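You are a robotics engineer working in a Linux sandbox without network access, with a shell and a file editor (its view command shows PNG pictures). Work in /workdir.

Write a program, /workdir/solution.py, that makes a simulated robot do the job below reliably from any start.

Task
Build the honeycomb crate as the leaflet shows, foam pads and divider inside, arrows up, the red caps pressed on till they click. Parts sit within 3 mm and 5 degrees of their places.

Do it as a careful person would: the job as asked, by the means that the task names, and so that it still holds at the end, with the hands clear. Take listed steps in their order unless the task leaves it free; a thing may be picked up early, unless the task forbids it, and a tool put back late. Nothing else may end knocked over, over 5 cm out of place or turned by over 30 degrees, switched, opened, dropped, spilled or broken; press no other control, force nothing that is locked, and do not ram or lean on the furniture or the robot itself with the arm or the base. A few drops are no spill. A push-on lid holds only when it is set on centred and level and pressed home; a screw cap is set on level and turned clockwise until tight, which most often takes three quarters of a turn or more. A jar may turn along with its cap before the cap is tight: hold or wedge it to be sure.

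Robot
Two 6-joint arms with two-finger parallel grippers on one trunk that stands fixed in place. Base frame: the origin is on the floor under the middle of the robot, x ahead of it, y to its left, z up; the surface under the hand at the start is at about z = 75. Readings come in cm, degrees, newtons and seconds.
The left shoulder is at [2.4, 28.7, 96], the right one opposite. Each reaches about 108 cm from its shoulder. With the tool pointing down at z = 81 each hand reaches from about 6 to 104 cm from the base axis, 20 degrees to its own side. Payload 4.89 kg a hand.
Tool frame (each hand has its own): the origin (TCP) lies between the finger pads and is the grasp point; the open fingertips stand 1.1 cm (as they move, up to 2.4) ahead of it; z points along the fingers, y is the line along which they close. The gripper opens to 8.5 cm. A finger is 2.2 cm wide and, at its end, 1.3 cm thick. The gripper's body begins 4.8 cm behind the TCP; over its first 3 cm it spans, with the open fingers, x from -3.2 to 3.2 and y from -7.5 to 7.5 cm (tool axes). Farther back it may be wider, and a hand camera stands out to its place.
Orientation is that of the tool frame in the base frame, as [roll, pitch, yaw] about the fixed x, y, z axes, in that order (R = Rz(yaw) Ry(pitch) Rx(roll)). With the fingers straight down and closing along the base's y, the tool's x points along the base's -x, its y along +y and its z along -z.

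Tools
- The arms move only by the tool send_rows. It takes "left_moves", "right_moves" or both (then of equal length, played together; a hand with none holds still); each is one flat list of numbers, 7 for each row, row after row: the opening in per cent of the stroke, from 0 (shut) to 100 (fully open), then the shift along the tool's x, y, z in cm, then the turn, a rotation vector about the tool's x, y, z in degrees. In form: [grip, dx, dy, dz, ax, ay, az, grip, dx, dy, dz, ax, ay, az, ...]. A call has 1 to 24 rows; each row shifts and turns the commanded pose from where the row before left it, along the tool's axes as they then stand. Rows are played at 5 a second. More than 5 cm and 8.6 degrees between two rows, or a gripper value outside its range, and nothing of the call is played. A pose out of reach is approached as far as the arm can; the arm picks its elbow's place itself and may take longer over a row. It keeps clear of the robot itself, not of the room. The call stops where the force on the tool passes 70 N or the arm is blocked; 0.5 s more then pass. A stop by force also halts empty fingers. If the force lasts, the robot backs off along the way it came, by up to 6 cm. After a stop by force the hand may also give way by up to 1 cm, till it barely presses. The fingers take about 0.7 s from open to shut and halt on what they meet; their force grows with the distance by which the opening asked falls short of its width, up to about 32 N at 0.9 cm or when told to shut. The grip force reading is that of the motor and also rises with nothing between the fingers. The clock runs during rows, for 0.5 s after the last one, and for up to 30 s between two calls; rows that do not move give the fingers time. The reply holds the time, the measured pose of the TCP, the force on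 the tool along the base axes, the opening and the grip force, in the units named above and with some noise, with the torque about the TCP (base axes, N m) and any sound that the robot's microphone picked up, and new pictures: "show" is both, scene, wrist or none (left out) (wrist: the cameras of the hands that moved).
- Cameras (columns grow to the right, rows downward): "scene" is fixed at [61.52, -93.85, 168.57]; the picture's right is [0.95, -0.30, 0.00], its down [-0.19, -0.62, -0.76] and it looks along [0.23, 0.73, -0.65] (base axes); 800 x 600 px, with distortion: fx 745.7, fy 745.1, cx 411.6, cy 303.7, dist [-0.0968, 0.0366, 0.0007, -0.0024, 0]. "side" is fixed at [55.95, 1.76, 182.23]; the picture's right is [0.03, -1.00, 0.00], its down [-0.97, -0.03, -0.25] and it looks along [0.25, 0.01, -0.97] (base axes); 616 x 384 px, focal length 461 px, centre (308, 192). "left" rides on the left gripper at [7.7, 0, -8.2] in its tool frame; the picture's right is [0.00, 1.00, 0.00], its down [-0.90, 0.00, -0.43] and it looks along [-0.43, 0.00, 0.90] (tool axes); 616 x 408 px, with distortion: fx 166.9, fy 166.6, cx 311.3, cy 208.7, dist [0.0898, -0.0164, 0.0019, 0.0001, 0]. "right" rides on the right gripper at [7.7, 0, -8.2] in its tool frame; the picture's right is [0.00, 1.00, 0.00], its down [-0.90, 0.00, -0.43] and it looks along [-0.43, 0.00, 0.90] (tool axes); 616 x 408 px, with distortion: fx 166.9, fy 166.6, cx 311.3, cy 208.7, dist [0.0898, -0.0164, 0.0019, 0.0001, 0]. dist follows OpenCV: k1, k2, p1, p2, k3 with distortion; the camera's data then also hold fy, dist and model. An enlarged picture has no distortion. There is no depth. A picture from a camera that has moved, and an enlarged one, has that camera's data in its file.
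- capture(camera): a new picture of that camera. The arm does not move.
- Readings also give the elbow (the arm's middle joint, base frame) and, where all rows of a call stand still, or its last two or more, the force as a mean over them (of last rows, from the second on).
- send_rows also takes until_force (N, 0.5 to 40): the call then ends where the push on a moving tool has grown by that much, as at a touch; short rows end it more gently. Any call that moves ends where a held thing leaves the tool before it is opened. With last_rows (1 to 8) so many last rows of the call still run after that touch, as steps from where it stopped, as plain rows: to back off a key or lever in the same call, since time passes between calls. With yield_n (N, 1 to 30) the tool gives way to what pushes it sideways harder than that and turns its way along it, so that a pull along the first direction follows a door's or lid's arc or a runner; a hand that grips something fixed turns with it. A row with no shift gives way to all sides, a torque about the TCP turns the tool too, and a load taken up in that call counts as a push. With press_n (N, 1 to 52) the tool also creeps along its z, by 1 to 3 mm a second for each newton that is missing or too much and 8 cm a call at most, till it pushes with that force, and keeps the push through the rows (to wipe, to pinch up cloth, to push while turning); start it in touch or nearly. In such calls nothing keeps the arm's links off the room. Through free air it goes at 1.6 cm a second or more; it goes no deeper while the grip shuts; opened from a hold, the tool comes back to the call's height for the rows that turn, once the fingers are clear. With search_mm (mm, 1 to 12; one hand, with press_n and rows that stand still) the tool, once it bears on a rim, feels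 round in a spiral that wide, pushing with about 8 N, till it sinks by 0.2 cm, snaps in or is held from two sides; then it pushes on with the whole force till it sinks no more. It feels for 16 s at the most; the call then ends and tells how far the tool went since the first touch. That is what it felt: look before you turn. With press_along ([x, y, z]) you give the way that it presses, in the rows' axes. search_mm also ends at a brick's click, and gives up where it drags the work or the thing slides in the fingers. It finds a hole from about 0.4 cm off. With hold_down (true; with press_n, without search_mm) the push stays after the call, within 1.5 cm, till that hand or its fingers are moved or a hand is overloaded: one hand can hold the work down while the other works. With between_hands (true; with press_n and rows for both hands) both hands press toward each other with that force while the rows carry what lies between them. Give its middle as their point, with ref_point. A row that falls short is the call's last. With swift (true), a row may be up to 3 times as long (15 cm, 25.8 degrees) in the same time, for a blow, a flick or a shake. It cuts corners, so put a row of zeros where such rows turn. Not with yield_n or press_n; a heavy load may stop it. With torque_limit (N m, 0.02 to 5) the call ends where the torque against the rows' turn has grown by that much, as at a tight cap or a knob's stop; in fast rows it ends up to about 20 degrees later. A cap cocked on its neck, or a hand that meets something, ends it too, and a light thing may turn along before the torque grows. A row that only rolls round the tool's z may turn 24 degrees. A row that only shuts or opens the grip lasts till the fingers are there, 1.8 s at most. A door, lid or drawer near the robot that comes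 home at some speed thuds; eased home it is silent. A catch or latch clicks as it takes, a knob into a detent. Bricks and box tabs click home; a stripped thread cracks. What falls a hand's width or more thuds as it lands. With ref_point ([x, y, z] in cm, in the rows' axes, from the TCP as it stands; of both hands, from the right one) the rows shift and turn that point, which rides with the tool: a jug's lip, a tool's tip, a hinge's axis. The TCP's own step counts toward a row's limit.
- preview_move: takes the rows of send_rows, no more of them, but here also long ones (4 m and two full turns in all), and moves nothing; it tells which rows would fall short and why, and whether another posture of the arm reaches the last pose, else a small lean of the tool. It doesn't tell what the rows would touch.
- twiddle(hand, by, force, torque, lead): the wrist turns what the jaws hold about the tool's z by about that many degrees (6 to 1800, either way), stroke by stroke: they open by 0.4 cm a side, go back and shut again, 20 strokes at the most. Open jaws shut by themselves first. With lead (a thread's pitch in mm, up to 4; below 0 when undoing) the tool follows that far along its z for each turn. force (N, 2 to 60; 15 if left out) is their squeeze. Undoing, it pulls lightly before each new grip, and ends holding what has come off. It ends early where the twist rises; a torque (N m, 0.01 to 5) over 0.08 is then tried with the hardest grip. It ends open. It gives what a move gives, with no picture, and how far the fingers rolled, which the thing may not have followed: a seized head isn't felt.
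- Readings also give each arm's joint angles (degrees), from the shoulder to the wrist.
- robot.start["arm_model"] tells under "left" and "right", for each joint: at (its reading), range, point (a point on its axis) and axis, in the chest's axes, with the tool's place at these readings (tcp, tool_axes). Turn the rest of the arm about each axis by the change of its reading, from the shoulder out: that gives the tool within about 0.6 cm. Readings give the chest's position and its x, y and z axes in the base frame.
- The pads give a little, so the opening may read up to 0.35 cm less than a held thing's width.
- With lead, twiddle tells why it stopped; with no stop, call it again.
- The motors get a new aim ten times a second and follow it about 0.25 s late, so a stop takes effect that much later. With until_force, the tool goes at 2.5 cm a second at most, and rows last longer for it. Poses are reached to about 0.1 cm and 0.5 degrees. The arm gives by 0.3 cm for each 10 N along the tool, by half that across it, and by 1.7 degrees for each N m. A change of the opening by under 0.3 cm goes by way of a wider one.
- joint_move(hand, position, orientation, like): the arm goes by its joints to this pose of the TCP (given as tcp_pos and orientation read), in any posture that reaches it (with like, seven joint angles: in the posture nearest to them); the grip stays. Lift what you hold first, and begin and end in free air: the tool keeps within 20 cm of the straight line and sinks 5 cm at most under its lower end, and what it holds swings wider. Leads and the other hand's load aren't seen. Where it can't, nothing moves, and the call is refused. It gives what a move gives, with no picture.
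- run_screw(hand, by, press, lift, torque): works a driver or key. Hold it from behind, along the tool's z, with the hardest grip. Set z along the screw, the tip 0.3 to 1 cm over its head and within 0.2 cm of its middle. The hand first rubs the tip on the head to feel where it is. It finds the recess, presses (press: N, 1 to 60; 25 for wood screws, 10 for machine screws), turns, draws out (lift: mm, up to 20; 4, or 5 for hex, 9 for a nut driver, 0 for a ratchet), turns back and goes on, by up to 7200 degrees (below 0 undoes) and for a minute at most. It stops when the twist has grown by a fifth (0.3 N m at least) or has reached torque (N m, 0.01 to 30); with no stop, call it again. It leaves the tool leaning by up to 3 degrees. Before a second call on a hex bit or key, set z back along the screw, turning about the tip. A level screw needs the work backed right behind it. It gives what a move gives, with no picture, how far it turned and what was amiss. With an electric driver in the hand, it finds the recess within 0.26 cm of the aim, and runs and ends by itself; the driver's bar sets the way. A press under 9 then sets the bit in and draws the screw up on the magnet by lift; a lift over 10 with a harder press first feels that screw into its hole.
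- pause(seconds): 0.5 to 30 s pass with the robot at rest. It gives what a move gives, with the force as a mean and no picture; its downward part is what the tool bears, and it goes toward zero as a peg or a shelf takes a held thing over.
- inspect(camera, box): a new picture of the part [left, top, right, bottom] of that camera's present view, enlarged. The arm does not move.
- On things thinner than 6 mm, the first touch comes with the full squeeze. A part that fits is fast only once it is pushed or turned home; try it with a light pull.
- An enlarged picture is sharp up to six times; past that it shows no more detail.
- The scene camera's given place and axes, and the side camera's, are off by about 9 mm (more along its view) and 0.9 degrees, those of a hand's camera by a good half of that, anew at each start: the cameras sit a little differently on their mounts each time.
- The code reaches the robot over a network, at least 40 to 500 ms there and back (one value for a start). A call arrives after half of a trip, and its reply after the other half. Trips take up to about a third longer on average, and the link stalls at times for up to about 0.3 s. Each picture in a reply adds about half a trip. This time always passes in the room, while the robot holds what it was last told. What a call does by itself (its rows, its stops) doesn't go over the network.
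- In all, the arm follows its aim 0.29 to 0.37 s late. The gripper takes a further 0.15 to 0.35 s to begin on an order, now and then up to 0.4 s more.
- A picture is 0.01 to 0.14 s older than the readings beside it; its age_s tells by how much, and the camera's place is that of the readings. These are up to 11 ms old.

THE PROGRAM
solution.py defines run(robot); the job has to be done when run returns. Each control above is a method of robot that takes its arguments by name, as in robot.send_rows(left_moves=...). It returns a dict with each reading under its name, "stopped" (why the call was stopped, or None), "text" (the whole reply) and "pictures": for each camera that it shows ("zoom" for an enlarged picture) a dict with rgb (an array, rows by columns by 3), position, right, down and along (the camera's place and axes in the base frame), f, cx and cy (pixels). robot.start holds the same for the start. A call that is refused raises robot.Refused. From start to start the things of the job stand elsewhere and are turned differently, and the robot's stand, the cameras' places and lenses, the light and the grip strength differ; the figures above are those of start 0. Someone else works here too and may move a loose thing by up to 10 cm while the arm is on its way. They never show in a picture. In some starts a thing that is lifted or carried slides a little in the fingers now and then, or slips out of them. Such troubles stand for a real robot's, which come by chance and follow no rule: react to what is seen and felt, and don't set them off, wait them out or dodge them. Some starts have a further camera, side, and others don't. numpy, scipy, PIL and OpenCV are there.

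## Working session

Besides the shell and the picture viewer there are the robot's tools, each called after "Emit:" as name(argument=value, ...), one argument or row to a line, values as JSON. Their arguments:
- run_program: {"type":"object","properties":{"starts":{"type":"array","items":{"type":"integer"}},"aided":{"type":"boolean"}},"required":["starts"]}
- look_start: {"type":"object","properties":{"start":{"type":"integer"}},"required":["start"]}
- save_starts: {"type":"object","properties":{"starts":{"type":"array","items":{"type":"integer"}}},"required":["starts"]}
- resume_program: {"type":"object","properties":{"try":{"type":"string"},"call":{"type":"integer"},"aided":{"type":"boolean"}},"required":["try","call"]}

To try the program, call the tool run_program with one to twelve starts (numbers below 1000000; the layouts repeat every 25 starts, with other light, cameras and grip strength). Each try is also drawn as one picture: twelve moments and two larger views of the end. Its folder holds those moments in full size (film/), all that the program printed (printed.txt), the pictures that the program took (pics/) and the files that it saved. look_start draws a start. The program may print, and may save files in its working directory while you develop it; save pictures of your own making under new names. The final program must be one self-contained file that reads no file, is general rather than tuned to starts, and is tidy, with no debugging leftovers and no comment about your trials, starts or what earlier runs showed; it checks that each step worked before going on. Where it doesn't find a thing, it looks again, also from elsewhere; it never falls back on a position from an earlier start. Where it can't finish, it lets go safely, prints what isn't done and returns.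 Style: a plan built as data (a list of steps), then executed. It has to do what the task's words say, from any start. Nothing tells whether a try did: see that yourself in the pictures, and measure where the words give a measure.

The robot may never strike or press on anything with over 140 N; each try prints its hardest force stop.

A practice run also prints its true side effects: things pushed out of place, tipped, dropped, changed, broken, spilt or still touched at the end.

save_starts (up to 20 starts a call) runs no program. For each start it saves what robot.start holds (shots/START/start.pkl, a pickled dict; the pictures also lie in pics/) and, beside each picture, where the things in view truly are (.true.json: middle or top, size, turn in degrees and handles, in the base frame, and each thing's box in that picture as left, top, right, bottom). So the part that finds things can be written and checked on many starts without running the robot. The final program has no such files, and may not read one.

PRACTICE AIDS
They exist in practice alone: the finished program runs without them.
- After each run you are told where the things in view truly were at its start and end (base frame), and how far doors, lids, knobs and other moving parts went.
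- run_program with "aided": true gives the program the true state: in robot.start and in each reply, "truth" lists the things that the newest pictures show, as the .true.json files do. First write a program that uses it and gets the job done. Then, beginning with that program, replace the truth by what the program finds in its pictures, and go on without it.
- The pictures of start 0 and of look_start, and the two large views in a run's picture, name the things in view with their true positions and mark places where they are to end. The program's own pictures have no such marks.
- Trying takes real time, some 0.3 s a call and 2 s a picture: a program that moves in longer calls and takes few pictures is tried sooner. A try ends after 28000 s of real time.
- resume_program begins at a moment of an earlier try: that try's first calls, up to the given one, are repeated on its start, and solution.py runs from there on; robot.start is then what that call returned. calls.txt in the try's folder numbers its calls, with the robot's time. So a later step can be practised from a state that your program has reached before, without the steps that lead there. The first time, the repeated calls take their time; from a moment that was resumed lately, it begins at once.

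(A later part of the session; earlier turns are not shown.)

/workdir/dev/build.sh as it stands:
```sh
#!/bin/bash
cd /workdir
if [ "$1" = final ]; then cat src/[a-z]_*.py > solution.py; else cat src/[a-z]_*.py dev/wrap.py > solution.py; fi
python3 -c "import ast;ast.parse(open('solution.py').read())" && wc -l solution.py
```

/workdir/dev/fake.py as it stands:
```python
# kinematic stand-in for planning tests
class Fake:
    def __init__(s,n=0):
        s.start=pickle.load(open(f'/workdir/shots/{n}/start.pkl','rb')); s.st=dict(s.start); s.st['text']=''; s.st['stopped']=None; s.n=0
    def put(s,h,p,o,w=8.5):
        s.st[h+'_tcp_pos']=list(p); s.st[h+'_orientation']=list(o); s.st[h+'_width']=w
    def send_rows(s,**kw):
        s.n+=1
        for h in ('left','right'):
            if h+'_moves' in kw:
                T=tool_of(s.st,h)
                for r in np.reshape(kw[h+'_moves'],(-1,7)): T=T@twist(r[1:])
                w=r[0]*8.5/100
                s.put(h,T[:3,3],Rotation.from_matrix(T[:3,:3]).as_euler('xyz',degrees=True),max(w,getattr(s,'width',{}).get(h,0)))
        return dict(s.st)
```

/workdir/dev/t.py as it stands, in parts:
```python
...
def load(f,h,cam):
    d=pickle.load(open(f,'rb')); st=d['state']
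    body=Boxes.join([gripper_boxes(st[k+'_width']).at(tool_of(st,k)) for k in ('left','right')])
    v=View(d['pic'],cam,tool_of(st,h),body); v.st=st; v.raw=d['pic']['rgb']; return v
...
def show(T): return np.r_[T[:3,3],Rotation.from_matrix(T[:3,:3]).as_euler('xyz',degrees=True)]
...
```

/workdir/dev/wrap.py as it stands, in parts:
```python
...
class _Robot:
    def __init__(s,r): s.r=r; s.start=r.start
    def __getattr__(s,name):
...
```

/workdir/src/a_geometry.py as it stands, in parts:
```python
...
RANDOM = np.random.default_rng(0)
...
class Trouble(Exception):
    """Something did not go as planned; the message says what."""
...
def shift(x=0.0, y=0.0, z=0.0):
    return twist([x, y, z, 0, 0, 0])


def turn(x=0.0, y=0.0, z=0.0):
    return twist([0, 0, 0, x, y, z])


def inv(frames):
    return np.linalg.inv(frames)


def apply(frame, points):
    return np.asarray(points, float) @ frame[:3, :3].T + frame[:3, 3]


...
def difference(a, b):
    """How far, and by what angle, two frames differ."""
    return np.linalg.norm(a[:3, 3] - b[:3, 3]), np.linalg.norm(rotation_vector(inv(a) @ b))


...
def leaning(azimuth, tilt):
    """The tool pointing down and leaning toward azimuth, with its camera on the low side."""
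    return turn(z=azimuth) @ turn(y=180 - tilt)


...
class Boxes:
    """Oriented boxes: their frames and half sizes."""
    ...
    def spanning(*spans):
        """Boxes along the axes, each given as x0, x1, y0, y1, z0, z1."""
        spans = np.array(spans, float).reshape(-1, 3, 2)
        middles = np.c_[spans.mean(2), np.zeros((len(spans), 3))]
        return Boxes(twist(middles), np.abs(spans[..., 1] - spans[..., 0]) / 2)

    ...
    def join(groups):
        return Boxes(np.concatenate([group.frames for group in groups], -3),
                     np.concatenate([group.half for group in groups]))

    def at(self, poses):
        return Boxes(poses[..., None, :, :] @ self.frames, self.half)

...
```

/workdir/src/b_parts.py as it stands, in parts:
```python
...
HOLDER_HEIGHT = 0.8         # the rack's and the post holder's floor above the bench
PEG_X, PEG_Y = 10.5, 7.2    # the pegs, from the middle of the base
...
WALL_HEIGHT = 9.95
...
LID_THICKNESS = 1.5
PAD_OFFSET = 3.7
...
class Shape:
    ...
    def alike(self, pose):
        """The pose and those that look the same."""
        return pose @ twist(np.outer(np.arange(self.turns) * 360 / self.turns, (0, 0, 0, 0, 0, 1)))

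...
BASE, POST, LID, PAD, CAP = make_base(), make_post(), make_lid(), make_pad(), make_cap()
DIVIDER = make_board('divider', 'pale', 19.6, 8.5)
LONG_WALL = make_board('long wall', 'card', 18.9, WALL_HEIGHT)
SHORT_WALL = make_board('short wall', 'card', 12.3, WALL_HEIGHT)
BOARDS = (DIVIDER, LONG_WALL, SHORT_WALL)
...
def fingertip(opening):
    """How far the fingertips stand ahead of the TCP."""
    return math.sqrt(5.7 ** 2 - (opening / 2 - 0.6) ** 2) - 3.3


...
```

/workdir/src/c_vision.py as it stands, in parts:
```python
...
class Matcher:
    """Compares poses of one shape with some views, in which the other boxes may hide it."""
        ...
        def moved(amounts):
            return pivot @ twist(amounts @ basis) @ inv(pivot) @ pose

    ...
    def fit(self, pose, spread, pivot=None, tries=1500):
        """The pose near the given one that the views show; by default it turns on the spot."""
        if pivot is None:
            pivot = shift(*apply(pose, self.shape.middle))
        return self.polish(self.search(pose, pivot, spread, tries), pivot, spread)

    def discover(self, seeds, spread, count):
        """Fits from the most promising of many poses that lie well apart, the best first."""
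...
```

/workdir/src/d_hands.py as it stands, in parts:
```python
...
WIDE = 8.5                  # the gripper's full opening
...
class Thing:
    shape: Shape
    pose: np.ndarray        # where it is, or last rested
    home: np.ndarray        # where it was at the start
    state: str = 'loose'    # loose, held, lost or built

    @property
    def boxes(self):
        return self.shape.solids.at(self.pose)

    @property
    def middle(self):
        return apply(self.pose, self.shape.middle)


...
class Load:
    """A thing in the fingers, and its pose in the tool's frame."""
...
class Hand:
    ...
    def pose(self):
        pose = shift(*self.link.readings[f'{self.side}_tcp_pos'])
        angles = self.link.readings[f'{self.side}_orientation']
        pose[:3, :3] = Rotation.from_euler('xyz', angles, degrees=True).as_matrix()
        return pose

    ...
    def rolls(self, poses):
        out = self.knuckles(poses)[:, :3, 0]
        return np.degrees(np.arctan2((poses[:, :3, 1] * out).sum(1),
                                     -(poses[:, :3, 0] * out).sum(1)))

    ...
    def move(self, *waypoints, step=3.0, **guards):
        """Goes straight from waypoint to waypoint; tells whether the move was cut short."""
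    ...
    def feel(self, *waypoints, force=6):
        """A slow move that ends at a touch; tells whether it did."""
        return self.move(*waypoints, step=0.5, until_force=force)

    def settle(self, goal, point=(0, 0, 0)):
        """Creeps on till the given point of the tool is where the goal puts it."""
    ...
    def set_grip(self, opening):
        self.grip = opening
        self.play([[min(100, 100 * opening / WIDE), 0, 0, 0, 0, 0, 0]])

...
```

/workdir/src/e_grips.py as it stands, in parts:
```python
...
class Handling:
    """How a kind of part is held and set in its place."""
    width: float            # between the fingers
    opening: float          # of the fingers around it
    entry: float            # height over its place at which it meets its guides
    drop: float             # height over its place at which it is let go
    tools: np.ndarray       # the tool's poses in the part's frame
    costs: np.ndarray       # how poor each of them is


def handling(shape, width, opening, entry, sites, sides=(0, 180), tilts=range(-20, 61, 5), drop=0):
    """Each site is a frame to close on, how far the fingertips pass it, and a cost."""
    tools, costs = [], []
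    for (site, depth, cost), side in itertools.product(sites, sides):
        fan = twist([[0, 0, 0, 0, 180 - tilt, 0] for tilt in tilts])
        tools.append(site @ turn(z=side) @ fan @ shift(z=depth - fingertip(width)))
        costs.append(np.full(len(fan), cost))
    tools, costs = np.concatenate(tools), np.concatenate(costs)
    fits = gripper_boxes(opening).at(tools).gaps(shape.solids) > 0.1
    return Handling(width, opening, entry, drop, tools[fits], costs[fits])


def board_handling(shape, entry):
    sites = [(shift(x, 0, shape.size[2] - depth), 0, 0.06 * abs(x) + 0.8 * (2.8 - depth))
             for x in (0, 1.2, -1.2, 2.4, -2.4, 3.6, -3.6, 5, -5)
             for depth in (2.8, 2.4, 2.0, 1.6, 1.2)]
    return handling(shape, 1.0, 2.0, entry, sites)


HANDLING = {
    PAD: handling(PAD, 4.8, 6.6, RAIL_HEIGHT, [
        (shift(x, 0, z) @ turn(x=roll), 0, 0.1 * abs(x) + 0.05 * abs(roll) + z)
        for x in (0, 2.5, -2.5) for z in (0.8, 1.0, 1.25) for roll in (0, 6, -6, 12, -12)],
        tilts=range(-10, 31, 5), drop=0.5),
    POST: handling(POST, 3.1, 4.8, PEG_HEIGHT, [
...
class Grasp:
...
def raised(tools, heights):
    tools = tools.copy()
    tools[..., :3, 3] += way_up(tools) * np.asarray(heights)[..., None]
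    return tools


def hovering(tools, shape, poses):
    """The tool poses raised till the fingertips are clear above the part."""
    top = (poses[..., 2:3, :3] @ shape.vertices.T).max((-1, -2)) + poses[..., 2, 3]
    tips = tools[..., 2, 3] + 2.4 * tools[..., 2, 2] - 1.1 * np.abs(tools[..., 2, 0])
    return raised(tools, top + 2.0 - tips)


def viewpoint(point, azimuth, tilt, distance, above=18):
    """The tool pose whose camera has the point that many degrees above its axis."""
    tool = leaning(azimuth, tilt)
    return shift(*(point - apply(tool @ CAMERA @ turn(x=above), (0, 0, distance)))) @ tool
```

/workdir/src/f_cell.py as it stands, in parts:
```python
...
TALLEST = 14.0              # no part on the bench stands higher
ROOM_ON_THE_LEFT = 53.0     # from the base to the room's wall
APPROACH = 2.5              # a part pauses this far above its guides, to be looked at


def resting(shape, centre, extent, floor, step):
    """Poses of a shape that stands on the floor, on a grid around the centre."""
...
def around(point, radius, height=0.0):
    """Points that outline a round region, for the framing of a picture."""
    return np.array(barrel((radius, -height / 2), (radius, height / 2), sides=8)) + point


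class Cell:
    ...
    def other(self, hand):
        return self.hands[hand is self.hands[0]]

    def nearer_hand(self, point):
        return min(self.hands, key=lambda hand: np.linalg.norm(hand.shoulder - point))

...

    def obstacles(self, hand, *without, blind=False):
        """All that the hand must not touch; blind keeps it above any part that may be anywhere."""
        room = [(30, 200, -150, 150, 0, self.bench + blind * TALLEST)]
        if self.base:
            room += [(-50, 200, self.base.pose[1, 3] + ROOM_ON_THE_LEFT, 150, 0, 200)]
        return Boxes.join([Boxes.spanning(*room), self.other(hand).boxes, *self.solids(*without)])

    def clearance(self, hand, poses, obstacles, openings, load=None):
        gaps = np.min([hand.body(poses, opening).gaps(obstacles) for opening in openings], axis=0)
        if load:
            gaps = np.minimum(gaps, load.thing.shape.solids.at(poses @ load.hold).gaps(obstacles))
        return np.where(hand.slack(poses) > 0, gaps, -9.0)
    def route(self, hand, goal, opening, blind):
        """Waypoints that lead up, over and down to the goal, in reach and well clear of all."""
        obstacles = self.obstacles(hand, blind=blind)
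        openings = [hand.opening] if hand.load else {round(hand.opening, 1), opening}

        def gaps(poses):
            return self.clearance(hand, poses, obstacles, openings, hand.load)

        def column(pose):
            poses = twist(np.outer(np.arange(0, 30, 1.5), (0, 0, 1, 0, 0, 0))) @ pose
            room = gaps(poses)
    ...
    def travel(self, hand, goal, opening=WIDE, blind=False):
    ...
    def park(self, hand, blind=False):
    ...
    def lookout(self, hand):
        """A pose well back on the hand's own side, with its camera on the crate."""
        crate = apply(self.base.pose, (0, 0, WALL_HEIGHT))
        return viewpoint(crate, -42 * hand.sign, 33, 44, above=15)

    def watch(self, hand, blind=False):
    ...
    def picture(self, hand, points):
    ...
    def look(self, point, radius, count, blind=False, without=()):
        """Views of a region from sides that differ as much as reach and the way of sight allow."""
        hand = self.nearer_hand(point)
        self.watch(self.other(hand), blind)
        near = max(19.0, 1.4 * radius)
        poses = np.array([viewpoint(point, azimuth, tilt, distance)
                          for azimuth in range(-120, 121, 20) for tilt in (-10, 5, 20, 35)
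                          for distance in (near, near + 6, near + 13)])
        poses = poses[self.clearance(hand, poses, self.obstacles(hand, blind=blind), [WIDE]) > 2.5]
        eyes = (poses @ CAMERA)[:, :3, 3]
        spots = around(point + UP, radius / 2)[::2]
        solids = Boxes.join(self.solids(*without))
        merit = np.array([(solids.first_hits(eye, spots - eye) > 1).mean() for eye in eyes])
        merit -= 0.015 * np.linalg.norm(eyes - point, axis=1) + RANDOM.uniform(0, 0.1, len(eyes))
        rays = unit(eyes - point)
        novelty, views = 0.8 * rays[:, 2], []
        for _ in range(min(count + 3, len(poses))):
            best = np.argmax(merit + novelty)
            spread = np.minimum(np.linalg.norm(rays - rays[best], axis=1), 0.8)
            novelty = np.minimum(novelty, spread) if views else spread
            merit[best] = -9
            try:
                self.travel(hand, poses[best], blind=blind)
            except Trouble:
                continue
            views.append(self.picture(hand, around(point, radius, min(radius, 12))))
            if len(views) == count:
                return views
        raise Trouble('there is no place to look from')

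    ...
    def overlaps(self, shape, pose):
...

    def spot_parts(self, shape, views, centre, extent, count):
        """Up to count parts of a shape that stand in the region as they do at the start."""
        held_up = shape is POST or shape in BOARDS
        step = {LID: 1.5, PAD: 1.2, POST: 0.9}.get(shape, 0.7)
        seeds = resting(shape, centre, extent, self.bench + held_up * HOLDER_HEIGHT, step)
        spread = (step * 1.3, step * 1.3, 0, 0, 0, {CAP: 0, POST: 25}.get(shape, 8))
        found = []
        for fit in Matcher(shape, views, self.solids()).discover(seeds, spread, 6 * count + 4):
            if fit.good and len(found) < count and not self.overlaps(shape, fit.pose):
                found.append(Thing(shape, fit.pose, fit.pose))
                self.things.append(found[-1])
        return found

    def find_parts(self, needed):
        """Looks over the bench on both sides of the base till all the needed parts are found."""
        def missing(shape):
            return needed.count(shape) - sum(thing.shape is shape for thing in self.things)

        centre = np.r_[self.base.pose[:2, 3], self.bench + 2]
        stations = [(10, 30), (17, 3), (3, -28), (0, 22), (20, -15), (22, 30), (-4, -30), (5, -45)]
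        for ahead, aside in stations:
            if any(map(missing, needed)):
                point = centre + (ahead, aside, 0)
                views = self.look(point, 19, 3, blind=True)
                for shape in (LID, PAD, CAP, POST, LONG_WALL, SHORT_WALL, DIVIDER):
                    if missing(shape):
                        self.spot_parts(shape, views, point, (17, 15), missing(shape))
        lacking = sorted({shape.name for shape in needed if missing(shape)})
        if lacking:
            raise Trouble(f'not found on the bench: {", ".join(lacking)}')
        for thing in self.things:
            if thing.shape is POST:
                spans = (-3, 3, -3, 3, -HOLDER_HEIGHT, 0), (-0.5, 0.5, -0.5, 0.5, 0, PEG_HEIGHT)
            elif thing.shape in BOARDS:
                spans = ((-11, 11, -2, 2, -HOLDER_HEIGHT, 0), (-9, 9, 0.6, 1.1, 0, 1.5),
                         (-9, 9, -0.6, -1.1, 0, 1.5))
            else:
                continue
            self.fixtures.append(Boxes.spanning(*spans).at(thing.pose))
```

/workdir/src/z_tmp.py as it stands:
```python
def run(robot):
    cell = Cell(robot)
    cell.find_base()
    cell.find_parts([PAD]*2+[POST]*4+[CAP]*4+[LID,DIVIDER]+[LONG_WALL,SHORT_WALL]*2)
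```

```bash
cd /workdir && python3 - <<'EOF'
def sub(f,a,b):
    s=open(f).read(); assert s.count(a)==1,(f,a,s.count(a)); open(f,'w').write(s.replace(a,b))
sub('src/f_cell.py','viewpoint(crate, -42 * hand.sign, 33, 44, above=15)','viewpoint(crate, -45 * hand.sign, 35, 46, above=3)')
sub('src/f_cell.py','''ROOM_ON_THE_LEFT = 53.0     # from the base to the room's wall
''','''ROOM_ON_THE_LEFT = 53.0     # from the base to the room's wall
ROOM_BEHIND = 28.0          # from the base to where the leaflets may stand
''')
sub('src/f_cell.py','''    def obstacles(self, hand, *without, blind=False):
        """All that the hand must not touch; blind keeps it above any part that may be anywhere."""
        room = [(30, 200, -150, 150, 0, self.bench + blind * TALLEST)]
        if self.base:
            room += [(-50, 200, self.base.pose[1, 3] + ROOM_ON_THE_LEFT, 150, 0, 200)]
        return Boxes.join([Boxes.spanning(*room), self.other(hand).boxes, *self.solids(*without)])
''','''    def room(self, blind=False):
        """The bench and the wall; blind raises the bench over any part that may be anywhere."""
        spans = [(30, 200, -150, 150, 0, self.bench + blind * TALLEST)]
        if self.base:
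            spans += [(-50, 200, self.base.pose[1, 3] + ROOM_ON_THE_LEFT, 150, 0, 200)]
        return Boxes.spanning(*spans)

    @property
    def leaflets(self):
        foot = shift(self.base.pose[0, 3] + ROOM_BEHIND, self.base.pose[1, 3], self.bench)
        return Boxes.spanning((0, 30, -90, 28, 0, 40)).at(foot @ turn(y=20))

    def obstacles(self, hand, blind=False):
        return Boxes.join([self.room(blind), self.other(hand).boxes, *self.solids()])
''')
sub('src/f_cell.py','''        poses = poses[self.clearance(hand, poses, self.obstacles(hand, blind=blind), [WIDE]) > 2.5]
''','''        obstacles = Boxes.join([self.obstacles(hand, blind), self.leaflets])
        poses = poses[self.clearance(hand, poses, obstacles, [WIDE]) > 2.5]
''')
sub('src/f_cell.py','self.obstacles(hand, blind=blind)','self.obstacles(hand, blind)')
sub('src/d_hands.py','''    @property
    def boxes(self):
        body = self.body(self.pose[None], self.opening)
        return Boxes(body.frames[0], body.half)
''','''    def boxes_at(self, pose, opening):
        body = self.body(pose[None], opening)
        return Boxes(body.frames[0], body.half)

    @property
    def boxes(self):
        return self.boxes_at(self.pose, self.opening)
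''')
sub('src/e_grips.py','''    entry: float            # height over its place at which it meets its guides
    drop: float             # height over its place at which it is let go
''','''    release: float          # of the fingers as they let go
    entry: float            # height over its place at which it meets its guides
    drop: float             # height over its place at which it is let go
''')
sub('src/e_grips.py','''def handling(shape, width, opening, entry, sites, sides=(0, 180), tilts=range(-20, 61, 5), drop=0):
''','''def handling(shape, width, opening, entry, sites, sides=(0, 180), tilts=range(-20, 61, 5),
             release=None, drop=0.0):
''')
sub('src/e_grips.py','Handling(width, opening, entry, drop,','Handling(width, opening, release or opening, entry, drop,')
sub('src/e_grips.py','tilts=range(-10, 31, 5), drop=0.5','tilts=range(-10, 31, 5), release=5.5, drop=0.5')
sub('src/f_cell.py','if fit.good and len(found) < count','if fit.sure and len(found) < count')
EOF
cat > src/g_choice.py <<'EOF'
# ---------------------------------------------------------------- choosing a grasp

class Stops:
    """Tool poses at one end of a carry. Their room is checked only as they come into question."""

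    def __init__(self, cell, hand, tools, openings, solids):
        self.cell, self.hand, self.tools, self.openings = cell, hand, tools, openings
        watcher = cell.other(hand)
        self.obstacles = Boxes.join([cell.room(), watcher.boxes_at(cell.lookout(watcher), WIDE),
                                     *solids])
        slack = hand.slack(raised(tools, 4.0))
        tilt = np.degrees(np.arccos(-tools[:, 2, 2].clip(-1, 1)))
        winding = np.abs(hand.rolls(tools))
        self.costs = (0.02 * tilt + 0.15 * (5 - slack).clip(0) + 0.01 * (winding - 110).clip(0)
                      + 1.5 * (-tools[:, 2, 0]).clip(0))
        self.checked = slack < 0.3
        self.costs[self.checked] = np.inf

    def check(self, indices):
        indices = np.unique(indices[~self.checked[indices]])
        if len(indices):
            tools = self.tools[indices]
            gaps = np.array([self.cell.clearance(self.hand, raised(tools, height), self.obstacles,
                                                 self.openings) for height in (0, 0.7, 2.2, 4.5)])
            behind = self.hand.body(tools, max(self.openings)).gaps(self.cell.leaflets)
            self.costs[indices] += (1.5 * (0.9 - gaps[1:].min(0)).clip(0)
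                                    + 0.3 * (1 - behind).clip(0)
                                    + np.where(gaps.min(0) < 0.2, np.inf, 0))
            self.checked[indices] = True

    def best(self, extra=0.0):
        """The index of the cheapest pose, and its cost."""
        while True:
            order = np.argsort(self.costs + extra)[:60]
            if self.checked[order[0]]:
                return order[0], (self.costs + extra)[order[0]]
            self.check(order)


def best_grasp(cell, things, goals, drop, chance=0.0):
    """The easiest way for either hand to bring one of the things to one of the goals, or None.

    Chance blurs the costs, so that a way that has failed need not be chosen again.
    """
    way, best = HANDLING[things[0].shape], None
    count = len(way.tools)
    for thing, hand in itertools.product(things, cell.hands):
        solids = cell.solids(thing)
        picks = Stops(cell, hand, thing.pose @ way.tools, (way.opening, way.width), solids)
        places = Stops(cell, hand, (shift(z=drop) @ goals[:, None] @ way.tools).reshape(-1, 4, 4),
                       (way.release, way.width), solids)
        swing = np.array([difference(thing.pose, goal)[1] for goal in goals])
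        fixed = way.costs + RANDOM.uniform(0, chance, count) + 0.004 * swing[:, None]
        fixed += 0.004 * np.linalg.norm(thing.middle - hand.shoulder * (0, 1, 0) - (75, 0, 75))
        while True:
            costs = (fixed + picks.costs).ravel() + places.costs
            order = np.argsort(costs)[:60]
            first = order[0]
            if costs[first] >= (best.cost if best else np.inf):
                break
            if picks.checked[first % count] and places.checked[first]:
                best = Grasp(hand, thing, way.tools[first % count], goals[first // count],
                             costs[first])
                break
            picks.check(order % count)
            places.check(order[np.isfinite(picks.costs[order % count])])
    return best


EOF
cat > /tmp/a.py <<'EOF'
exec(open('/workdir/dev/t.py').read()); exec(open('/workdir/dev/fake.py').read())
for n in (0,3,8):
    c=truecell(n); print('start',n)
    for sh,pl in PLACES:
        t0=time.time()
        g=best_grasp(c,[t for t in c.things if t.shape is sh and t.state=='loose'],sh.alike(c.base.pose@pl),HANDLING[sh].drop)
        if not g: print(sh.name,'NONE'); continue
        print(sh.name,g.hand.side,g.thing.pose[:2,3].round(),'tool',show(g.tool).round(1),'pick',show(g.thing.pose@g.tool)[3:].round(),'put',show(g.goal@g.tool)[3:].round(),round(g.cost,2),round(time.time()-t0,1))
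        g.thing.pose=g.goal; g.thing.state='built'
EOF
cat >> dev/fake.py <<'EOF'
import json
SH={'corner post':POST,'corner cap':CAP,'foam pad':PAD,'crate lid':LID,'white divider':DIVIDER,'long wall':LONG_WALL,'short wall':SHORT_WALL}
def truthlist(n):
    out=[]
    for f in glob.glob(f'/workdir/shots/{n}/pics/*.true.json'):
        d=json.load(open(f)); d=d['things'] if isinstance(d,dict) else d
        for t in d:
            if not any(t['name']==u['name'] and np.linalg.norm(np.subtract(t['centre'],u['centre']))<.5 for u in out): out.append(t)
    return out
def truecell(n,cls=None):
    r=Fake(n); c=(cls or Cell)(r); b=shift(75.2,4,80.3)@turn(z=90); c.base=Thing(BASE,b,b,'built'); c.fake=r
    for t in truthlist(n):
        sh=SH[t['name']]
        if sh in (POST,*BOARDS): continue
        p=shift(*t['centre'][:2],75)@turn(z=t['yaw']); c.things.append(Thing(sh,p,p))
    for y,a in ((-30.5,180),(-25.5,90),(-20.5,0),(-15.5,-90)):
        p=shift(90,y,75.8)@turn(z=a); c.things.append(Thing(POST,p,p))
    for x,sh in ((66.4,SHORT_WALL),(69.7,SHORT_WALL),(73,DIVIDER),(76.3,LONG_WALL),(79.6,LONG_WALL)):
        p=shift(x,-24.5,75.8)@turn(z=90); c.things.append(Thing(sh,p,p))
    c.add_fixtures()
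    return c
CORN=[((-1,-1),0),((1,-1),90),((1,1),180),((-1,1),270)]
PLACES=[(PAD,shift(0,-3.7)),(PAD,shift(0,3.7))]+[(POST,shift(x*10.5,y*7.2)@turn(z=a)) for (x,y),a in CORN]+[(DIVIDER,shift())]+[(LONG_WALL,shift(0,y)) for y in (-7.2,7.2)]+[(SHORT_WALL,shift(x)@turn(z=90)) for x in (10.5,-10.5)]+[(LID,shift(z=9.95))]+[(CAP,shift(x*10.5,y*7.2,11.45)) for (x,y),a in CORN]
EOF
python3 - <<'EOF'
def sub(f,a,b):
    s=open(f).read(); assert s.count(a)==1,(f,a,s.count(a)); open(f,'w').write(s.replace(a,b))
sub('/workdir/src/f_cell.py','''            raise Trouble(f'not found on the bench: {", ".join(lacking)}')
''','''            raise Trouble(f'not found on the bench: {", ".join(lacking)}')
        self.add_fixtures()

    def add_fixtures(self):
        """Notes the holder and the rack, which lie under the posts and the boards."""
''')
EOF
python3 /tmp/a.py
```

```text
start 0
pad left [89. 31.] tool [ -0.    0.    3.4 180.    0.  180. ] pick [-180.    0.   90.] put [180.   0.  90.] 1.41 0.4
pad left [98. 32.] tool [ -0.   -0.2   2.9 174.    0.  180. ] pick [174.   0.  89.] put [174.   0.  90.] 1.86 0.3
post right [ 90. -26.] tool [  0.    0.6   8.7 180.    0.   -0. ] pick [180.   0.  90.] put [180.   0.  90.] 0.09 0.8
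post right [ 90. -30.] tool [  0.6   0.2   8.7 180.  -25.  -90. ] pick [180. -25.  90.] put [180. -25.  90.] 1.66 0.4
post right [ 90. -16.] tool [  0.    0.6   8.7 180.    0.   -0. ] pick [180.   0. -90.] put [-180.    0.  -90.] 0.61 0.9
post right [ 90. -20.] tool [ -0.    0.6   8.7 180.    0.  180. ] pick [180.   0. 180.] put [180.   0. 180.] 0.33 0.3
divider right [ 73. -24.] tool [ -0.    0.    9.3 180.    0.  180. ] pick [180.   0. -90.] put [180.   0. -90.] 1.63 2.8
long wall right [ 76. -24.] tool [ -5.    0.    9.5 180.    0.  180. ] pick [180.   0. -90.] put [180.   0. -90.] 1.37 1.3
long wall right [ 80. -24.] tool [ -0.    0.    9.5 180.    0.  180. ] pick [180.   0. -90.] put [180.   0. -90.] 0.08 0.6
short wall right [ 70. -24.] tool [ -2.4   0.    9.5 180.    0.  180. ] pick [180.   0. -90.] put [-180.    0.  180.] 1.84 5.0
short wall right [ 66. -24.] tool [ -2.4  -0.    9.5 180.    0.   -0. ] pick [180.   0.  90.] put [-180.    0.  180.] 0.74 1.7
lid left [75. 38.] tool [  0.   -0.    4.3 180.    0.   -0. ] pick [180.   0. -89.] put [-180.    0.  -90.] 1.07 0.3
cap left [91. 18.] tool [ -0.2   0.3   2.8 180.  -10.  -60. ] pick [-180.  -10.  -85.] put [180. -10. -75.] 1.87 2.6
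cap left [92.  8.] tool [ -0.1   0.1   2.6 180.   -5.  -30. ] pick [180.  -5. -42.] put [180.  -5. -90.] 1.84 2.0
cap right [93. -5.] tool [ -0.3  -0.2   2.8 180.  -10.   30. ] pick [180. -10.  36.] put [180. -10.  90.] 2.21 12.3
cap NONE
start 3
pad left [87. 35.] tool [  0.   -0.    3.1 180.    0.   -0. ] pick [180.   0. -78.] put [-180.    0.  -90.] 1.1 0.3
pad left [97. 37.] tool [ -0.   -0.2   2.9 174.    0.  180. ] pick [174.   0.  87.] put [174.   0.  90.] 1.66 0.3
post right [ 90. -26.] tool [  0.    0.6   8.7 180.    0.   -0. ] pick [180.   0.  90.] put [180.   0.  90.] 0.09 0.9
post right [ 90. -30.] tool [  0.6   0.2   8.7 180.  -25.  -90. ] pick [180. -25.  90.] put [180. -25.  90.] 1.66 0.4
post right [ 90. -16.] tool [  0.    0.6   8.7 180.    0.   -0. ] pick [180.   0. -90.] put [-180.    0.  -90.] 0.61 0.7
post right [ 90. -20.] tool [ -0.    0.6   8.7 180.    0.  180. ] pick [180.   0. 180.] put [180.   0. 180.] 0.33 0.3
divider right [ 73. -24.] tool [ -0.    0.    9.3 180.    0.  180. ] pick [180.   0. -90.] put [180.   0. -90.] 1.63 2.8
long wall right [ 76. -24.] tool [ -5.    0.    9.5 180.    0.  180. ] pick [180.   0. -90.] put [180.   0. -90.] 1.37 1.6
long wall right [ 80. -24.] tool [ -0.    0.    9.5 180.    0.  180. ] pick [180.   0. -90.] put [180.   0. -90.] 0.08 0.7
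short wall right [ 70. -24.] tool [ -2.4   0.    9.5 180.    0.  180. ] pick [180.   0. -90.] put [-180.    0.  180.] 1.84 5.0
short wall right [ 66. -24.] tool [ -2.4  -0.    9.5 180.    0.   -0. ] pick [180.   0.  90.] put [-180.    0.  180.] 0.74 1.7
lid left [72. 37.] tool [ -0.    0.    4.3 180.    0.  180. ] pick [-180.    0.   90.] put [180.   0.  90.] 1.07 0.2
cap left [90. 16.] tool [  -0.1    0.3    2.8 -180.   -10.   -75. ] pick [ 180.  -10. -104.] put [180. -10. -75.] 2.68 6.3
cap left [95.  7.] tool [ -0.3   0.4   2.9 180.   15.  120. ] pick [-180.   15.  127.] put [180.  15.  90.] 2.79 6.6
cap right [92. -1.] tool [ -0.   -1.7   2.7 180.  -45.   90. ] pick [180. -45.  92.] put [180. -45.  90.] 4.51 20.3
cap NONE
start 8
pad left [89. 30.] tool [  0.   -0.    3.1 180.    0.   -0. ] pick [-180.    0.  -92.] put [-180.    0.  -90.] 1.08 0.4
pad left [99. 32.] tool [  -2.7   -0.2    2.9 -174.    -5.    -0.5] pick [-174.   -5.  -75.] put [-174.   -5.  -91.] 2.18 0.3
post right [ 90. -26.] tool [  0.    0.6   8.7 180.    0.   -0. ] pick [180.   0.  90.] put [180.   0.  90.] 0.09 0.9
post right [ 90. -30.] tool [  0.6   0.2   8.7 180.  -25.  -90. ] pick [180. -25.  90.] put [180. -25.  90.] 1.65 0.3
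post right [ 90. -16.] tool [  0.    0.6   8.7 180.    0.   -0. ] pick [180.   0. -90.] put [-180.    0.  -90.] 0.6 0.7
post right [ 90. -20.] tool [ -0.    0.6   8.7 180.    0.  180. ] pick [180.   0. 180.] put [180.   0. 180.] 0.32 0.3
divider right [ 73. -24.] tool [ -0.    0.    9.3 180.    0.  180. ] pick [180.   0. -90.] put [180.   0. -90.] 1.63 2.4
long wall right [ 76. -24.] tool [ -5.    0.    9.5 180.    0.  180. ] pick [180.   0. -90.] put [180.   0. -90.] 1.36 1.5
long wall right [ 80. -24.] tool [ -0.    0.    9.5 180.    0.  180. ] pick [180.   0. -90.] put [180.   0. -90.] 0.08 0.6
short wall right [ 70. -24.] tool [ -2.4   0.    9.5 180.    0.  180. ] pick [180.   0. -90.] put [-180.    0.  180.] 1.83 4.9
short wall right [ 66. -24.] tool [ -2.4  -0.    9.5 180.    0.   -0. ] pick [180.   0.  90.] put [-180.    0.  180.] 0.74 2.1
lid left [73. 37.] tool [  0.   -0.    4.3 180.    0.   -0. ] pick [180.   0. -83.] put [-180.    0.  -90.] 1.1 0.3
cap left [95. 10.] tool [ -0.2   0.2   2.8 180.  -10.  -45. ] pick [180. -10. -59.] put [180. -10. -75.] 2.66 13.3
cap left [90. 13.] tool [  0.1   0.1   2.6 180.    5.   30. ] pick [180.   5.  36.] put [180.   5.  90.] 2.48 7.3
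cap left [92.  1.] tool [ -0.3   0.2   2.8 180.  -10.  -30. ] pick [180. -10. -46.] put [180. -10. -90.] 2.98 7.7
cap right [90. -6.] tool [  0.4  -1.6   2.7 180.  -45.  105. ] pick [180. -45. 105.] put [180. -45.  90.] 4.79 13.6
```

```bash
cd /workdir && python3 - <<'EOF'
def sub(f,a,b):
    s=open(f).read(); assert s.count(a)==1,(f,a,s.count(a)); open(f,'w').write(s.replace(a,b))
sub('src/e_grips.py','0.06 * abs(x) + 0.8','0.15 * abs(x) + 0.8')
s=open('src/g_choice.py').read()
i=s.index('        fixed += 0.004')
s=s[:i]+'''        fixed += 0.01 * abs(thing.middle[1] - hand.shoulder[1])
        while True:
            costs = fixed + picks.costs + places.costs.reshape(-1, count)
            tools = np.argsort(costs.min(0))[:40]
            ends = costs.argmin(0)[tools]
            if costs[ends[0], tools[0]] >= (best.cost if best else np.inf):
                break
            if picks.checked[tools[0]] and places.checked[ends[0] * count + tools[0]]:
                best = Grasp(hand, thing, way.tools[tools[0]], goals[ends[0]], costs.min())
                break
            picks.check(tools)
            places.check((ends * count + tools)[np.isfinite(picks.costs[tools])])
    return best


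'''
open('src/g_choice.py','w').write(s)
EOF
cat > src/h_builder.py <<'EOF'
# ---------------------------------------------------------------- building

ATTEMPTS = 8
SEATED = 0.2                # a part counts as in its place within this distance
ASIDE = [(0, 0), (0, 0), (0.2, 0), (-0.2, 0), (0, 0.2), (0, -0.2)]


class Builder(Cell):
    """Brings the parts to their places, and looks at the outcome of every move."""

    def views_of(self, hand, shape, *poses):
        """The part as the working hand sees it, and with the crate as the other hand does."""
        points = np.concatenate([apply(pose, shape.vertices) for pose in poses])
        points = np.r_[points + 1.5, points - 1.5]
        crate = apply(self.base.pose, BASE.vertices)
        return [self.picture(hand, points), self.picture(self.other(hand), np.r_[points, crate])]

    def confirm(self, hand, thing):
        """Looks once more at a part from just above it, in case it has been moved."""
        view = self.picture(hand, around(thing.middle, thing.shape.radius + 2))
        matcher = Matcher(thing.shape, [view], self.solids(thing))
        spin = np.array([0, 0, 0, 0, 0, thing.shape is not CAP])
        fit = matcher.fit(thing.pose, (0.4, 0.4, 0, 0, 0, 0) + 2 * spin, tries=500)
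        if not fit.sure:
            thing.state = 'lost'
            raise Trouble(f'the {thing.shape.name} is no longer where it was')
        thing.pose = fit.pose

    def pick(self, grasp):
        hand, thing, shape = grasp.hand, grasp.thing, grasp.thing.shape
        way = HANDLING[shape]
        self.watch(self.other(hand))
        self.travel(hand, hovering(thing.pose @ grasp.tool, shape, thing.pose), way.opening)
        self.confirm(hand, thing)
        tool = thing.pose @ grasp.tool
        above = hovering(tool, shape, thing.pose)
        hand.settle(above)
        if not hand.feel(raised(tool, 0.3)):
            hand.settle(tool)
        arrived = hand.pose
        if difference(arrived, tool)[0] < 0.35:
            hand.set_grip(0)
        if abs(hand.opening - way.width) > 0.45:
            hand.set_grip(way.opening)
            hand.feel(above)
            thing.state = 'lost'
            raise Trouble(f'the fingers did not get hold of the {shape.name}')
        slip = (inv(arrived) @ tool)[:3, 3] * (1, 0, 1)
        hand.load, thing.state = Load(thing, shift(*slip) @ inv(grasp.tool), hand.opening), 'held'
        if hand.feel(raised(hand.pose, 3.2), force=20):
            raise Trouble(f'the {shape.name} is caught')

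    def measure_hold(self, hand, views):
        """Finds how the load sits in the fingers, where it may have slid."""
        load, tool = hand.load, hand.pose
        shape = load.thing.shape
        matcher = Matcher(shape, views, self.solids())
        roll = 12 if shape is PAD else 2
        fits = [matcher.fit(tool @ load.hold, spread, tool, tries) for spread, tries in (
            ((0.6, 0.2, 0.6, roll, 4, 1.5), 1500), ((2.5, 0.3, 2.5, roll, 25, 2), 5000))]
        fit = max(fits, key=lambda fit: fit.merit)
        if fit.good:
            load.hold = inv(tool) @ fit.pose
        return fit.good

    def follow_base(self, views):
        """The base has some play in its jig."""
        fit = Matcher(BASE, views, self.solids(self.base)).fit(
            self.base.pose, (0.2, 0.2, 0, 0, 0, 0.6), tries=300)
        if fit.good:
            self.base.pose = fit.pose

    def carry(self, hand, pose):
        self.travel(hand, pose @ inv(hand.load.hold))

    def lower(self, hand, goal, entry, aside):
        """Guides the load down into its place; returns how high above it the load has stayed."""
        shape, hold = hand.load.thing.shape, hand.load.hold

        def tool(along, height, lean=0.0):
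            return goal @ shift(along, aside[1], height) @ turn(y=lean) @ inv(hold)

        def height():
            return (hand.pose @ hold)[2, 3] - goal[2, 3]

        if entry == WALL_HEIGHT:
            lean = math.degrees(0.72 / shape.size[0])
            start = tool(-0.35, entry + 0.75, lean)
            steps = [tool(-0.35, entry, lean), tool(0.12 + aside[0], entry, lean),
                     tool(0.12 + aside[0], entry - 0.9, lean)]
        else:
            start, steps = tool(aside[0], entry + 0.4), [tool(aside[0], max(entry - 0.9, 0.5))]
        hand.feel(start)
        hand.settle(start, hold[:3, 3])
        for step in steps:
            hand.feel(step)
        if height() > entry - 0.55:
            return height()
        aside = (0, 0)
        floor = HANDLING[shape].drop or -0.4
        for level in [*np.arange(entry - 1.6, floor + 1, -3), floor]:
            if hand.feel(tool(0, level), force=18 if shape is CAP else 12):
                break
        return height()

    def let_go(self, hand):
        thing, way = hand.load.thing, HANDLING[hand.load.thing.shape]
        thing.pose, thing.state, hand.load = hand.pose @ hand.load.hold, 'loose', None
        hand.set_grip(way.release)
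        hand.feel(hovering(hand.pose, thing.shape, thing.pose), force=10)

    def insert(self, hand, place, symmetry):
        thing = hand.load.thing
        shape, entry = thing.shape, HANDLING[thing.shape].entry
        for aside in ASIDE:
            goal = self.base.pose @ place @ symmetry
            self.carry(hand, shift(z=entry + APPROACH) @ goal)
            views = self.views_of(hand, shape, hand.pose @ hand.load.hold)
            self.follow_base(views)
            if not self.measure_hold(hand, views) and aside is ASIDE[0]:
                continue
            goal = self.base.pose @ place @ symmetry
            if hand.slack((goal @ inv(hand.load.hold))[None])[0] < 0:
                break
            if self.lower(hand, goal, entry, aside) <= entry - 0.55:
                return self.let_go(hand)
            hand.feel(shift(z=APPROACH) @ hand.pose, force=20)
        raise Trouble(f'the {shape.name} does not go into its place')

    def examine(self, hand, thing, goal):
        """Looks where a part has come to rest; returns how far its middle is off."""
        shape = thing.shape
        views = self.views_of(hand, shape, thing.pose, goal)
        matcher = Matcher(shape, views, self.solids(thing))
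        spread = (0.6, 0.6, 0.8, 4, 4, 4 * (shape is not CAP))
        fit = max((matcher.fit(pose, spread) for pose in (goal, thing.pose)),
                  key=lambda fit: fit.merit)
        if not fit.good:
            thing.state = 'lost'
            raise Trouble(f'the {shape.name} is not to be seen in its place')
        thing.pose = fit.pose
        return thing.middle - apply(goal, shape.middle)

    def press(self, hand, thing, goal):
        """Pushes a part home with the shut fingers."""
        top = apply(thing.pose, (0, 0, thing.shape.size[2]))
        tools = np.array([shift(*top) @ leaning(azimuth, 0) @ shift(z=-fingertip(0))
                          for azimuth in range(0, 360, 15)])
        depth = top[2] - goal[2, 3] - thing.shape.size[2]
        index, cost = Stops(self, hand, shift(z=-depth) @ tools, [0], self.solids(thing)).best()
        if cost == np.inf:
            raise Trouble(f'there is no room to press on the {thing.shape.name}')
        above = shift(z=2) @ tools[index]
        self.travel(hand, above, 0)
        hand.settle(shift(z=0.8) @ tools[index])
        hand.feel(shift(z=-depth - 1) @ tools[index], force=25)
        hand.feel(shift(z=1) @ above)

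    def fit_part(self, shape, place):
        """Takes a loose part of the shape and sets it in its place on the base."""
        for attempt in range(ATTEMPTS):
            try:
                self.recover()
                goal = self.base.pose @ place
                loose = [thing for thing in self.things
                         if thing.shape is shape and thing.state == 'loose']
                thing = min(loose, key=lambda thing: np.linalg.norm(thing.pose[:3, 3] - goal[:3, 3]))
                clicks = self.link.clicks
                grasp = best_grasp(self, loose, shape.alike(goal), HANDLING[shape].drop,
                                   0.3 * attempt)
                if not grasp:
                    raise Trouble(f'no hand can get at the {shape.name}')
                hand, thing = grasp.hand, grasp.thing
                self.pick(grasp)
                symmetry = inv(goal) @ grasp.goal
                self.insert(hand, place, symmetry)
                goal = self.base.pose @ place @ symmetry
                off = self.examine(hand, thing, goal)
                if off[2] > 0.15 or (shape is CAP and self.link.clicks == clicks):
                    self.press(hand, thing, goal)
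                    off = self.examine(hand, thing, goal)
                print(shape.name, 'off', off)
                if np.linalg.norm(off) < SEATED + 0.05:
                    thing.state = 'built'
                    return
                raise Trouble(f'the {shape.name} is {np.linalg.norm(off):.1f} cm off its place')
            except Trouble as trouble:
                print(f'{trouble}; trying again')
        raise Trouble(f'the {shape.name} could not be fitted')

    def free_spot(self, thing):
        """The nearest spot for a cap on the part of the bench that the pads have left free."""
        homes = [pad.home for pad in self.things if pad.shape is PAD]
        spots = np.concatenate([resting(CAP, home[:3, 3], (7, 11), self.bench, 1.0)
                                for home in homes]).astype(float)
        caps = CAP.solids.at(spots)
        free = caps.gaps(Boxes.join(self.solids(thing))) > 2.8
        free &= caps.gaps(self.base.boxes, far=9.0) > 6
        if not free.any():
            raise Trouble('there is no free spot on the bench')
        hand = self.nearer_hand(homes[0][:3, 3])
        return min(spots[free], key=lambda spot: np.linalg.norm(spot[:3, 3] - hand.shoulder))

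    def set_down(self, hand, pose, entry=0.0):
        self.carry(hand, shift(z=entry + APPROACH) @ pose)
        tool = pose @ inv(hand.load.hold)
        hand.settle(shift(z=entry + 1.0) @ tool)
        hand.feel(shift(z=-1.0) @ tool, force=4)
        self.let_go(hand)

    def bring_near(self, shape):
        """Moves the caps out from behind the base, where the walls would shut the hand out."""
        for thing in sorted((thing for thing in self.things if thing.shape is shape),
                            key=lambda thing: -thing.middle[1]):
            for attempt in range(ATTEMPTS):
                try:
                    self.recover()
                    spot = self.free_spot(thing)
                    grasp = best_grasp(self, [thing], shape.alike(spot), 0, 0.3 * attempt)
                    if not grasp:
                        raise Trouble(f'no hand can get at the {shape.name}')
                    self.pick(grasp)
                    self.set_down(grasp.hand, grasp.goal)
                    thing.pose = spot
                    self.confirm(grasp.hand, thing)
                    break
                except Trouble as trouble:
                    print(f'{trouble}; trying again')

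    def relocate(self, thing):
        """Looks for a part that has been moved or dropped."""
        shape = thing.shape
        views = self.look(thing.middle, 12 + shape.radius / 2, 3, blind=True)
        matcher = Matcher(shape, views, self.solids())
        fits = [matcher.fit(thing.pose, (0.5, 0.5, 0.2, 2, 2, 4)),
                matcher.fit(thing.pose, (2.5, 2.5, 1.5, 25, 25, 25), tries=6000)]
        fits += self.standing(matcher, thing.middle, (13, 13), 8)
        fits = [fit for fit in fits if fit.good and not self.overlaps(shape, fit.pose)]
        if not fits:
            raise Trouble(f'the {shape.name} is not to be found')
        thing.pose, thing.state = max(fits, key=lambda fit: fit.merit).pose, 'loose'

    def recover(self):
        """Empties the hands and finds what has gone astray."""
        for hand in self.hands:
            if hand.load:
                self.set_down(hand, hand.load.thing.pose, 2.4)
        for thing in self.things:
            if thing.state == 'lost':
                self.relocate(thing)


EOF
cat > src/i_plan.py <<'EOF'
# ---------------------------------------------------------------- the plan

CORNERS = [(-1, -1), (1, -1), (1, 1), (-1, 1)]

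ASSEMBLY = [
    *[('lay a foam pad', PAD, shift(0, side * PAD_OFFSET)) for side in (-1, 1)],
    *[('set a corner post', POST, shift(x * PEG_X, y * PEG_Y) @ turn(z=90 * quarter))
      for quarter, (x, y) in enumerate(CORNERS)],
    ('stand the divider', DIVIDER, shift()),
    *[('slide in a long wall', LONG_WALL, shift(0, side * PEG_Y)) for side in (-1, 1)],
    *[('slide in a short wall', SHORT_WALL, shift(side * PEG_X) @ turn(z=90)) for side in (1, -1)],
    ('put on the lid', LID, shift(z=WALL_HEIGHT)),
    *[('press on a cap', CAP, shift(x * PEG_X, y * PEG_Y, WALL_HEIGHT + LID_THICKNESS))
      for x, y in CORNERS],
]
FITTING = [(title, Builder.fit_part, shape, place) for title, shape, place in ASSEMBLY]

PLAN = [
    ('find the base', Builder.find_base),
    ('find the parts', Builder.find_parts, [shape for _, shape, _ in ASSEMBLY]),
    *FITTING[:2],
    ('bring the caps within reach', Builder.bring_near, CAP),
    *FITTING[2:],
]


def run(robot):
    builder = Builder(robot)
    for number, (title, action, *arguments) in enumerate(PLAN):
        try:
            action(builder, *arguments)
        except (Trouble, robot.Refused) as trouble:
            print(f'Stopped: {trouble}. Not done:', '; '.join(step[0] for step in PLAN[number:]))
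            break
    else:
        print('The crate is built.')
    for hand in builder.hands:
        builder.park(hand)
EOF
rm src/z_tmp.py
python3 - <<'EOF'
def sub(f,a,b):
    s=open(f).read(); assert s.count(a)==1,(f,a,s.count(a)); open(f,'w').write(s.replace(a,b))
s=open('/workdir/src/f_cell.py').read()
i=s.index('    def spot_parts'); j=s.index('    def find_parts')
s=s[:i]+'''    def standing(self, matcher, centre, extent, count):
        """Fits of a shape that stands in the region as it does at the start."""
        shape = matcher.shape
        held_up = shape is POST or shape in BOARDS
        step = {LID: 1.5, PAD: 1.2, POST: 0.9}.get(shape, 0.7)
        seeds = resting(shape, centre, extent, self.bench + held_up * HOLDER_HEIGHT, step)
        spread = (step * 1.3, step * 1.3, 0, 0, 0, {CAP: 0, POST: 25}.get(shape, 8))
        return matcher.discover(seeds, spread, count)

    def spot_parts(self, shape, views, centre, count):
        """Adds up to count parts of a shape that the views show around the centre."""
        matcher = Matcher(shape, views, self.solids())
        for fit in self.standing(matcher, centre, (17, 15), 2 * count + 2):
            if fit.sure and count and not self.overlaps(shape, fit.pose):
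                self.things.append(Thing(shape, fit.pose, fit.pose))
                count -= 1

'''+s[j:]
s=s.replace('self.spot_parts(shape, views, point, (17, 15), missing(shape))','self.spot_parts(shape, views, point, missing(shape))')
open('/workdir/src/f_cell.py','w').write(s)
sub('/workdir/dev/wrap.py',"def __init__(s,r): s.r=r; s.start=r.start","def __init__(s,r): s.r=r; s.start=r.start; s.Refused=r.Refused")
EOF
dev/build.sh
```

```text
1585 solution.py
```

Emit:
run_program(
  starts=[0,8],
  aided=true,
)

```text
start 0: the program ran to its end; ended at 570 s after 182 calls; force stops 0; side effects: none; picture: runs/013_start0/film.png
truly, at the start (base frame, cm): corner post middle [90.5, -16.0, 82.1], turned -90.0 degrees; corner post middle [90.5, -20.0, 82.1], turned 0.0 degrees; corner post middle [89.5, -25.0, 82.1], turned 90.0 degrees; corner post middle [89.5, -31.0, 82.1], turned 180.0 degrees; short wall middle [66.4, -24.5, 80.8], turned -90.0 degrees; short wall middle [69.7, -24.5, 80.8], turned -90.0 degrees; white divider middle [73.0, -24.5, 80.0], turned -90.0 degrees; long wall middle [76.3, -24.5, 80.8], turned -90.0 degrees; long wall middle [79.6, -24.5, 80.8], turned -90.0 degrees; foam pad middle [89.0, 31.0, 76.0], turned -90.0 degrees; foam pad middle [97.9, 31.8, 76.0], turned -91.0 degrees; crate lid middle [75.2, 37.7, 77.2], turned -89.0 degrees; corner cap middle [91.2, 17.8, 75.9], turned -25.0 degrees; corner cap middle [91.8, 8.1, 75.9], turned -12.0 degrees; corner cap middle [91.0, 1.1, 75.9], turned 27.0 degrees; corner cap middle [93.0, -4.8, 75.9], turned 6.0 degrees
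truly, at the end (base frame, cm): corner post middle [90.5, -16.0, 82.1], turned -90.0 degrees; corner post middle [90.5, -20.0, 82.1], turned 0.0 degrees; corner post middle [89.5, -25.0, 82.1], turned 90.0 degrees; corner post middle [89.5, -31.0, 82.1], turned 180.0 degrees; short wall middle [66.4, -24.5, 80.8], turned -90.0 degrees; short wall middle [69.7, -24.5, 80.8], turned -90.0 degrees; white divider middle [73.0, -24.5, 80.0], turned -90.0 degrees; long wall middle [76.3, -24.5, 80.8], turned -90.0 degrees; long wall middle [79.6, -24.5, 80.8], turned -90.0 degrees; foam pad middle [78.8, 4.1, 81.3], turned -90.0 degrees; foam pad middle [71.4, 4.1, 81.3], turned -90.0 degrees; crate lid middle [75.2, 37.7, 77.2], turned -89.0 degrees; corner cap middle [88.9, 42.1, 75.9], turned -10.0 degrees; corner cap middle [91.8, 8.1, 75.9], turned -12.0 degrees; corner cap middle [91.0, 1.1, 75.9], turned 27.0 degrees; corner cap middle [93.0, -4.8, 75.9], turned 6.0 degrees
the pad is no longer where it was; trying again
pad off [ 0.08  0.07 -0.14]
pad off [ 0.17  0.34 -0.2 ]
the pad is 0.4 cm off its place; trying again
pad off [ 0.02  0.07 -0.04]
the cap is no longer where it was; trying again
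there is no place to look from; trying again
there is no place to look from; trying again
there is no place to look from; trying again
there is no place to look from; trying again
there is no place to look from; trying again
there is no place to look from; trying again
there is no place to look from; trying again
there is no place to look from; trying again
there is no place to look from; trying again
there is no place to look from; trying again
there is no place to look from; trying again
there is no place to look from; trying again
there is no place to look from; trying again
there is no place to look from; trying again
there is no place to look from; trying again
there is no place to look from; trying again
there is no place to look from; trying again
there is no place to look from; trying again
there is no place to look from; trying again
there is no place to look from; trying again
there is no place to look from; trying again
there is no place to look from; trying again
there is no place to look from; trying again
there is no place to look from; trying again
there is no place to look from; trying again
there is no place to look from; trying again
there is no place to look from; trying again
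there is no place to look from; trying again
there is no place to look from; trying again
there is no place to look from; trying again
there is no place to look from; trying again
Stopped: the post could not be fitted. Not done: set a corner post; set a corner post; set a corner post; set a corner post; stand the divider; slide in a long wall; slide in a long wall; slide in a short wall; slide in a short wall; put on the lid; press on a cap; press on a cap; press on a cap; press on a cap
calls 182 pictures 56 cpu 187 clock 569.8

start 8: the program ran to its end; ended at 356 s after 90 calls; force stops 0; side effects: none; picture: runs/013_start8/film.png
truly, at the start (base frame, cm): corner post middle [90.5, -16.0, 82.1], turned -90.0 degrees; corner post middle [90.5, -20.0, 82.1], turned 0.0 degrees; corner post middle [89.5, -25.0, 82.1], turned 90.0 degrees; corner post middle [89.5, -31.0, 82.1], turned 180.0 degrees; short wall middle [66.4, -24.5, 80.8], turned -90.0 degrees; short wall middle [69.7, -24.5, 80.8], turned -90.0 degrees; white divider middle [73.0, -24.5, 80.0], turned -90.0 degrees; long wall middle [76.3, -24.5, 80.8], turned -90.0 degrees; long wall middle [79.6, -24.5, 80.8], turned -90.0 degrees; foam pad middle [88.8, 30.4, 76.0], turned -92.0 degrees; foam pad middle [99.1, 31.7, 76.0], turned -74.0 degrees; crate lid middle [72.7, 36.7, 77.2], turned -83.0 degrees; corner cap middle [89.7, 12.7, 75.9], turned 6.0 degrees; corner cap middle [94.6, 10.5, 75.9], turned -14.0 degrees; corner cap middle [92.4, 1.3, 75.9], turned -16.0 degrees; corner cap middle [89.6, -5.9, 75.9], turned 0.0 degrees
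truly, at the end (base frame, cm): corner post middle [90.5, -16.0, 82.1], turned -90.0 degrees; corner post middle [90.5, -20.0, 82.1], turned 0.0 degrees; corner post middle [89.5, -25.0, 82.1], turned 90.0 degrees; corner post middle [89.5, -31.0, 82.1], turned 180.0 degrees; short wall middle [66.4, -24.5, 80.8], turned -90.0 degrees; short wall middle [69.7, -24.5, 80.8], turned -90.0 degrees; white divider middle [73.0, -24.5, 80.0], turned -90.0 degrees; long wall middle [76.3, -24.5, 80.8], turned -90.0 degrees; long wall middle [79.6, -24.5, 80.8], turned -90.0 degrees; foam pad middle [88.8, 30.4, 76.0], turned -92.0 degrees; foam pad middle [99.1, 31.7, 76.0], turned -74.0 degrees; crate lid middle [72.7, 36.7, 77.2], turned -83.0 degrees; corner cap middle [89.7, 12.7, 75.9], turned 6.0 degrees; corner cap middle [94.6, 10.5, 75.9], turned -14.0 degrees; corner cap middle [92.4, 1.3, 75.9], turned -16.0 degrees; corner cap middle [89.6, -5.9, 75.9], turned 0.0 degrees
Stopped: not found on the bench: post. Not done: find the parts; lay a foam pad; lay a foam pad; bring the caps within reach; set a corner post; set a corner post; set a corner post; set a corner post; stand the divider; slide in a long wall; slide in a long wall; slide in a short wall; slide in a short wall; put on the lid; press on a cap; press on a cap; press on a cap; press on a cap
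calls 90 pictures 37 cpu 126 clock 356.0
```

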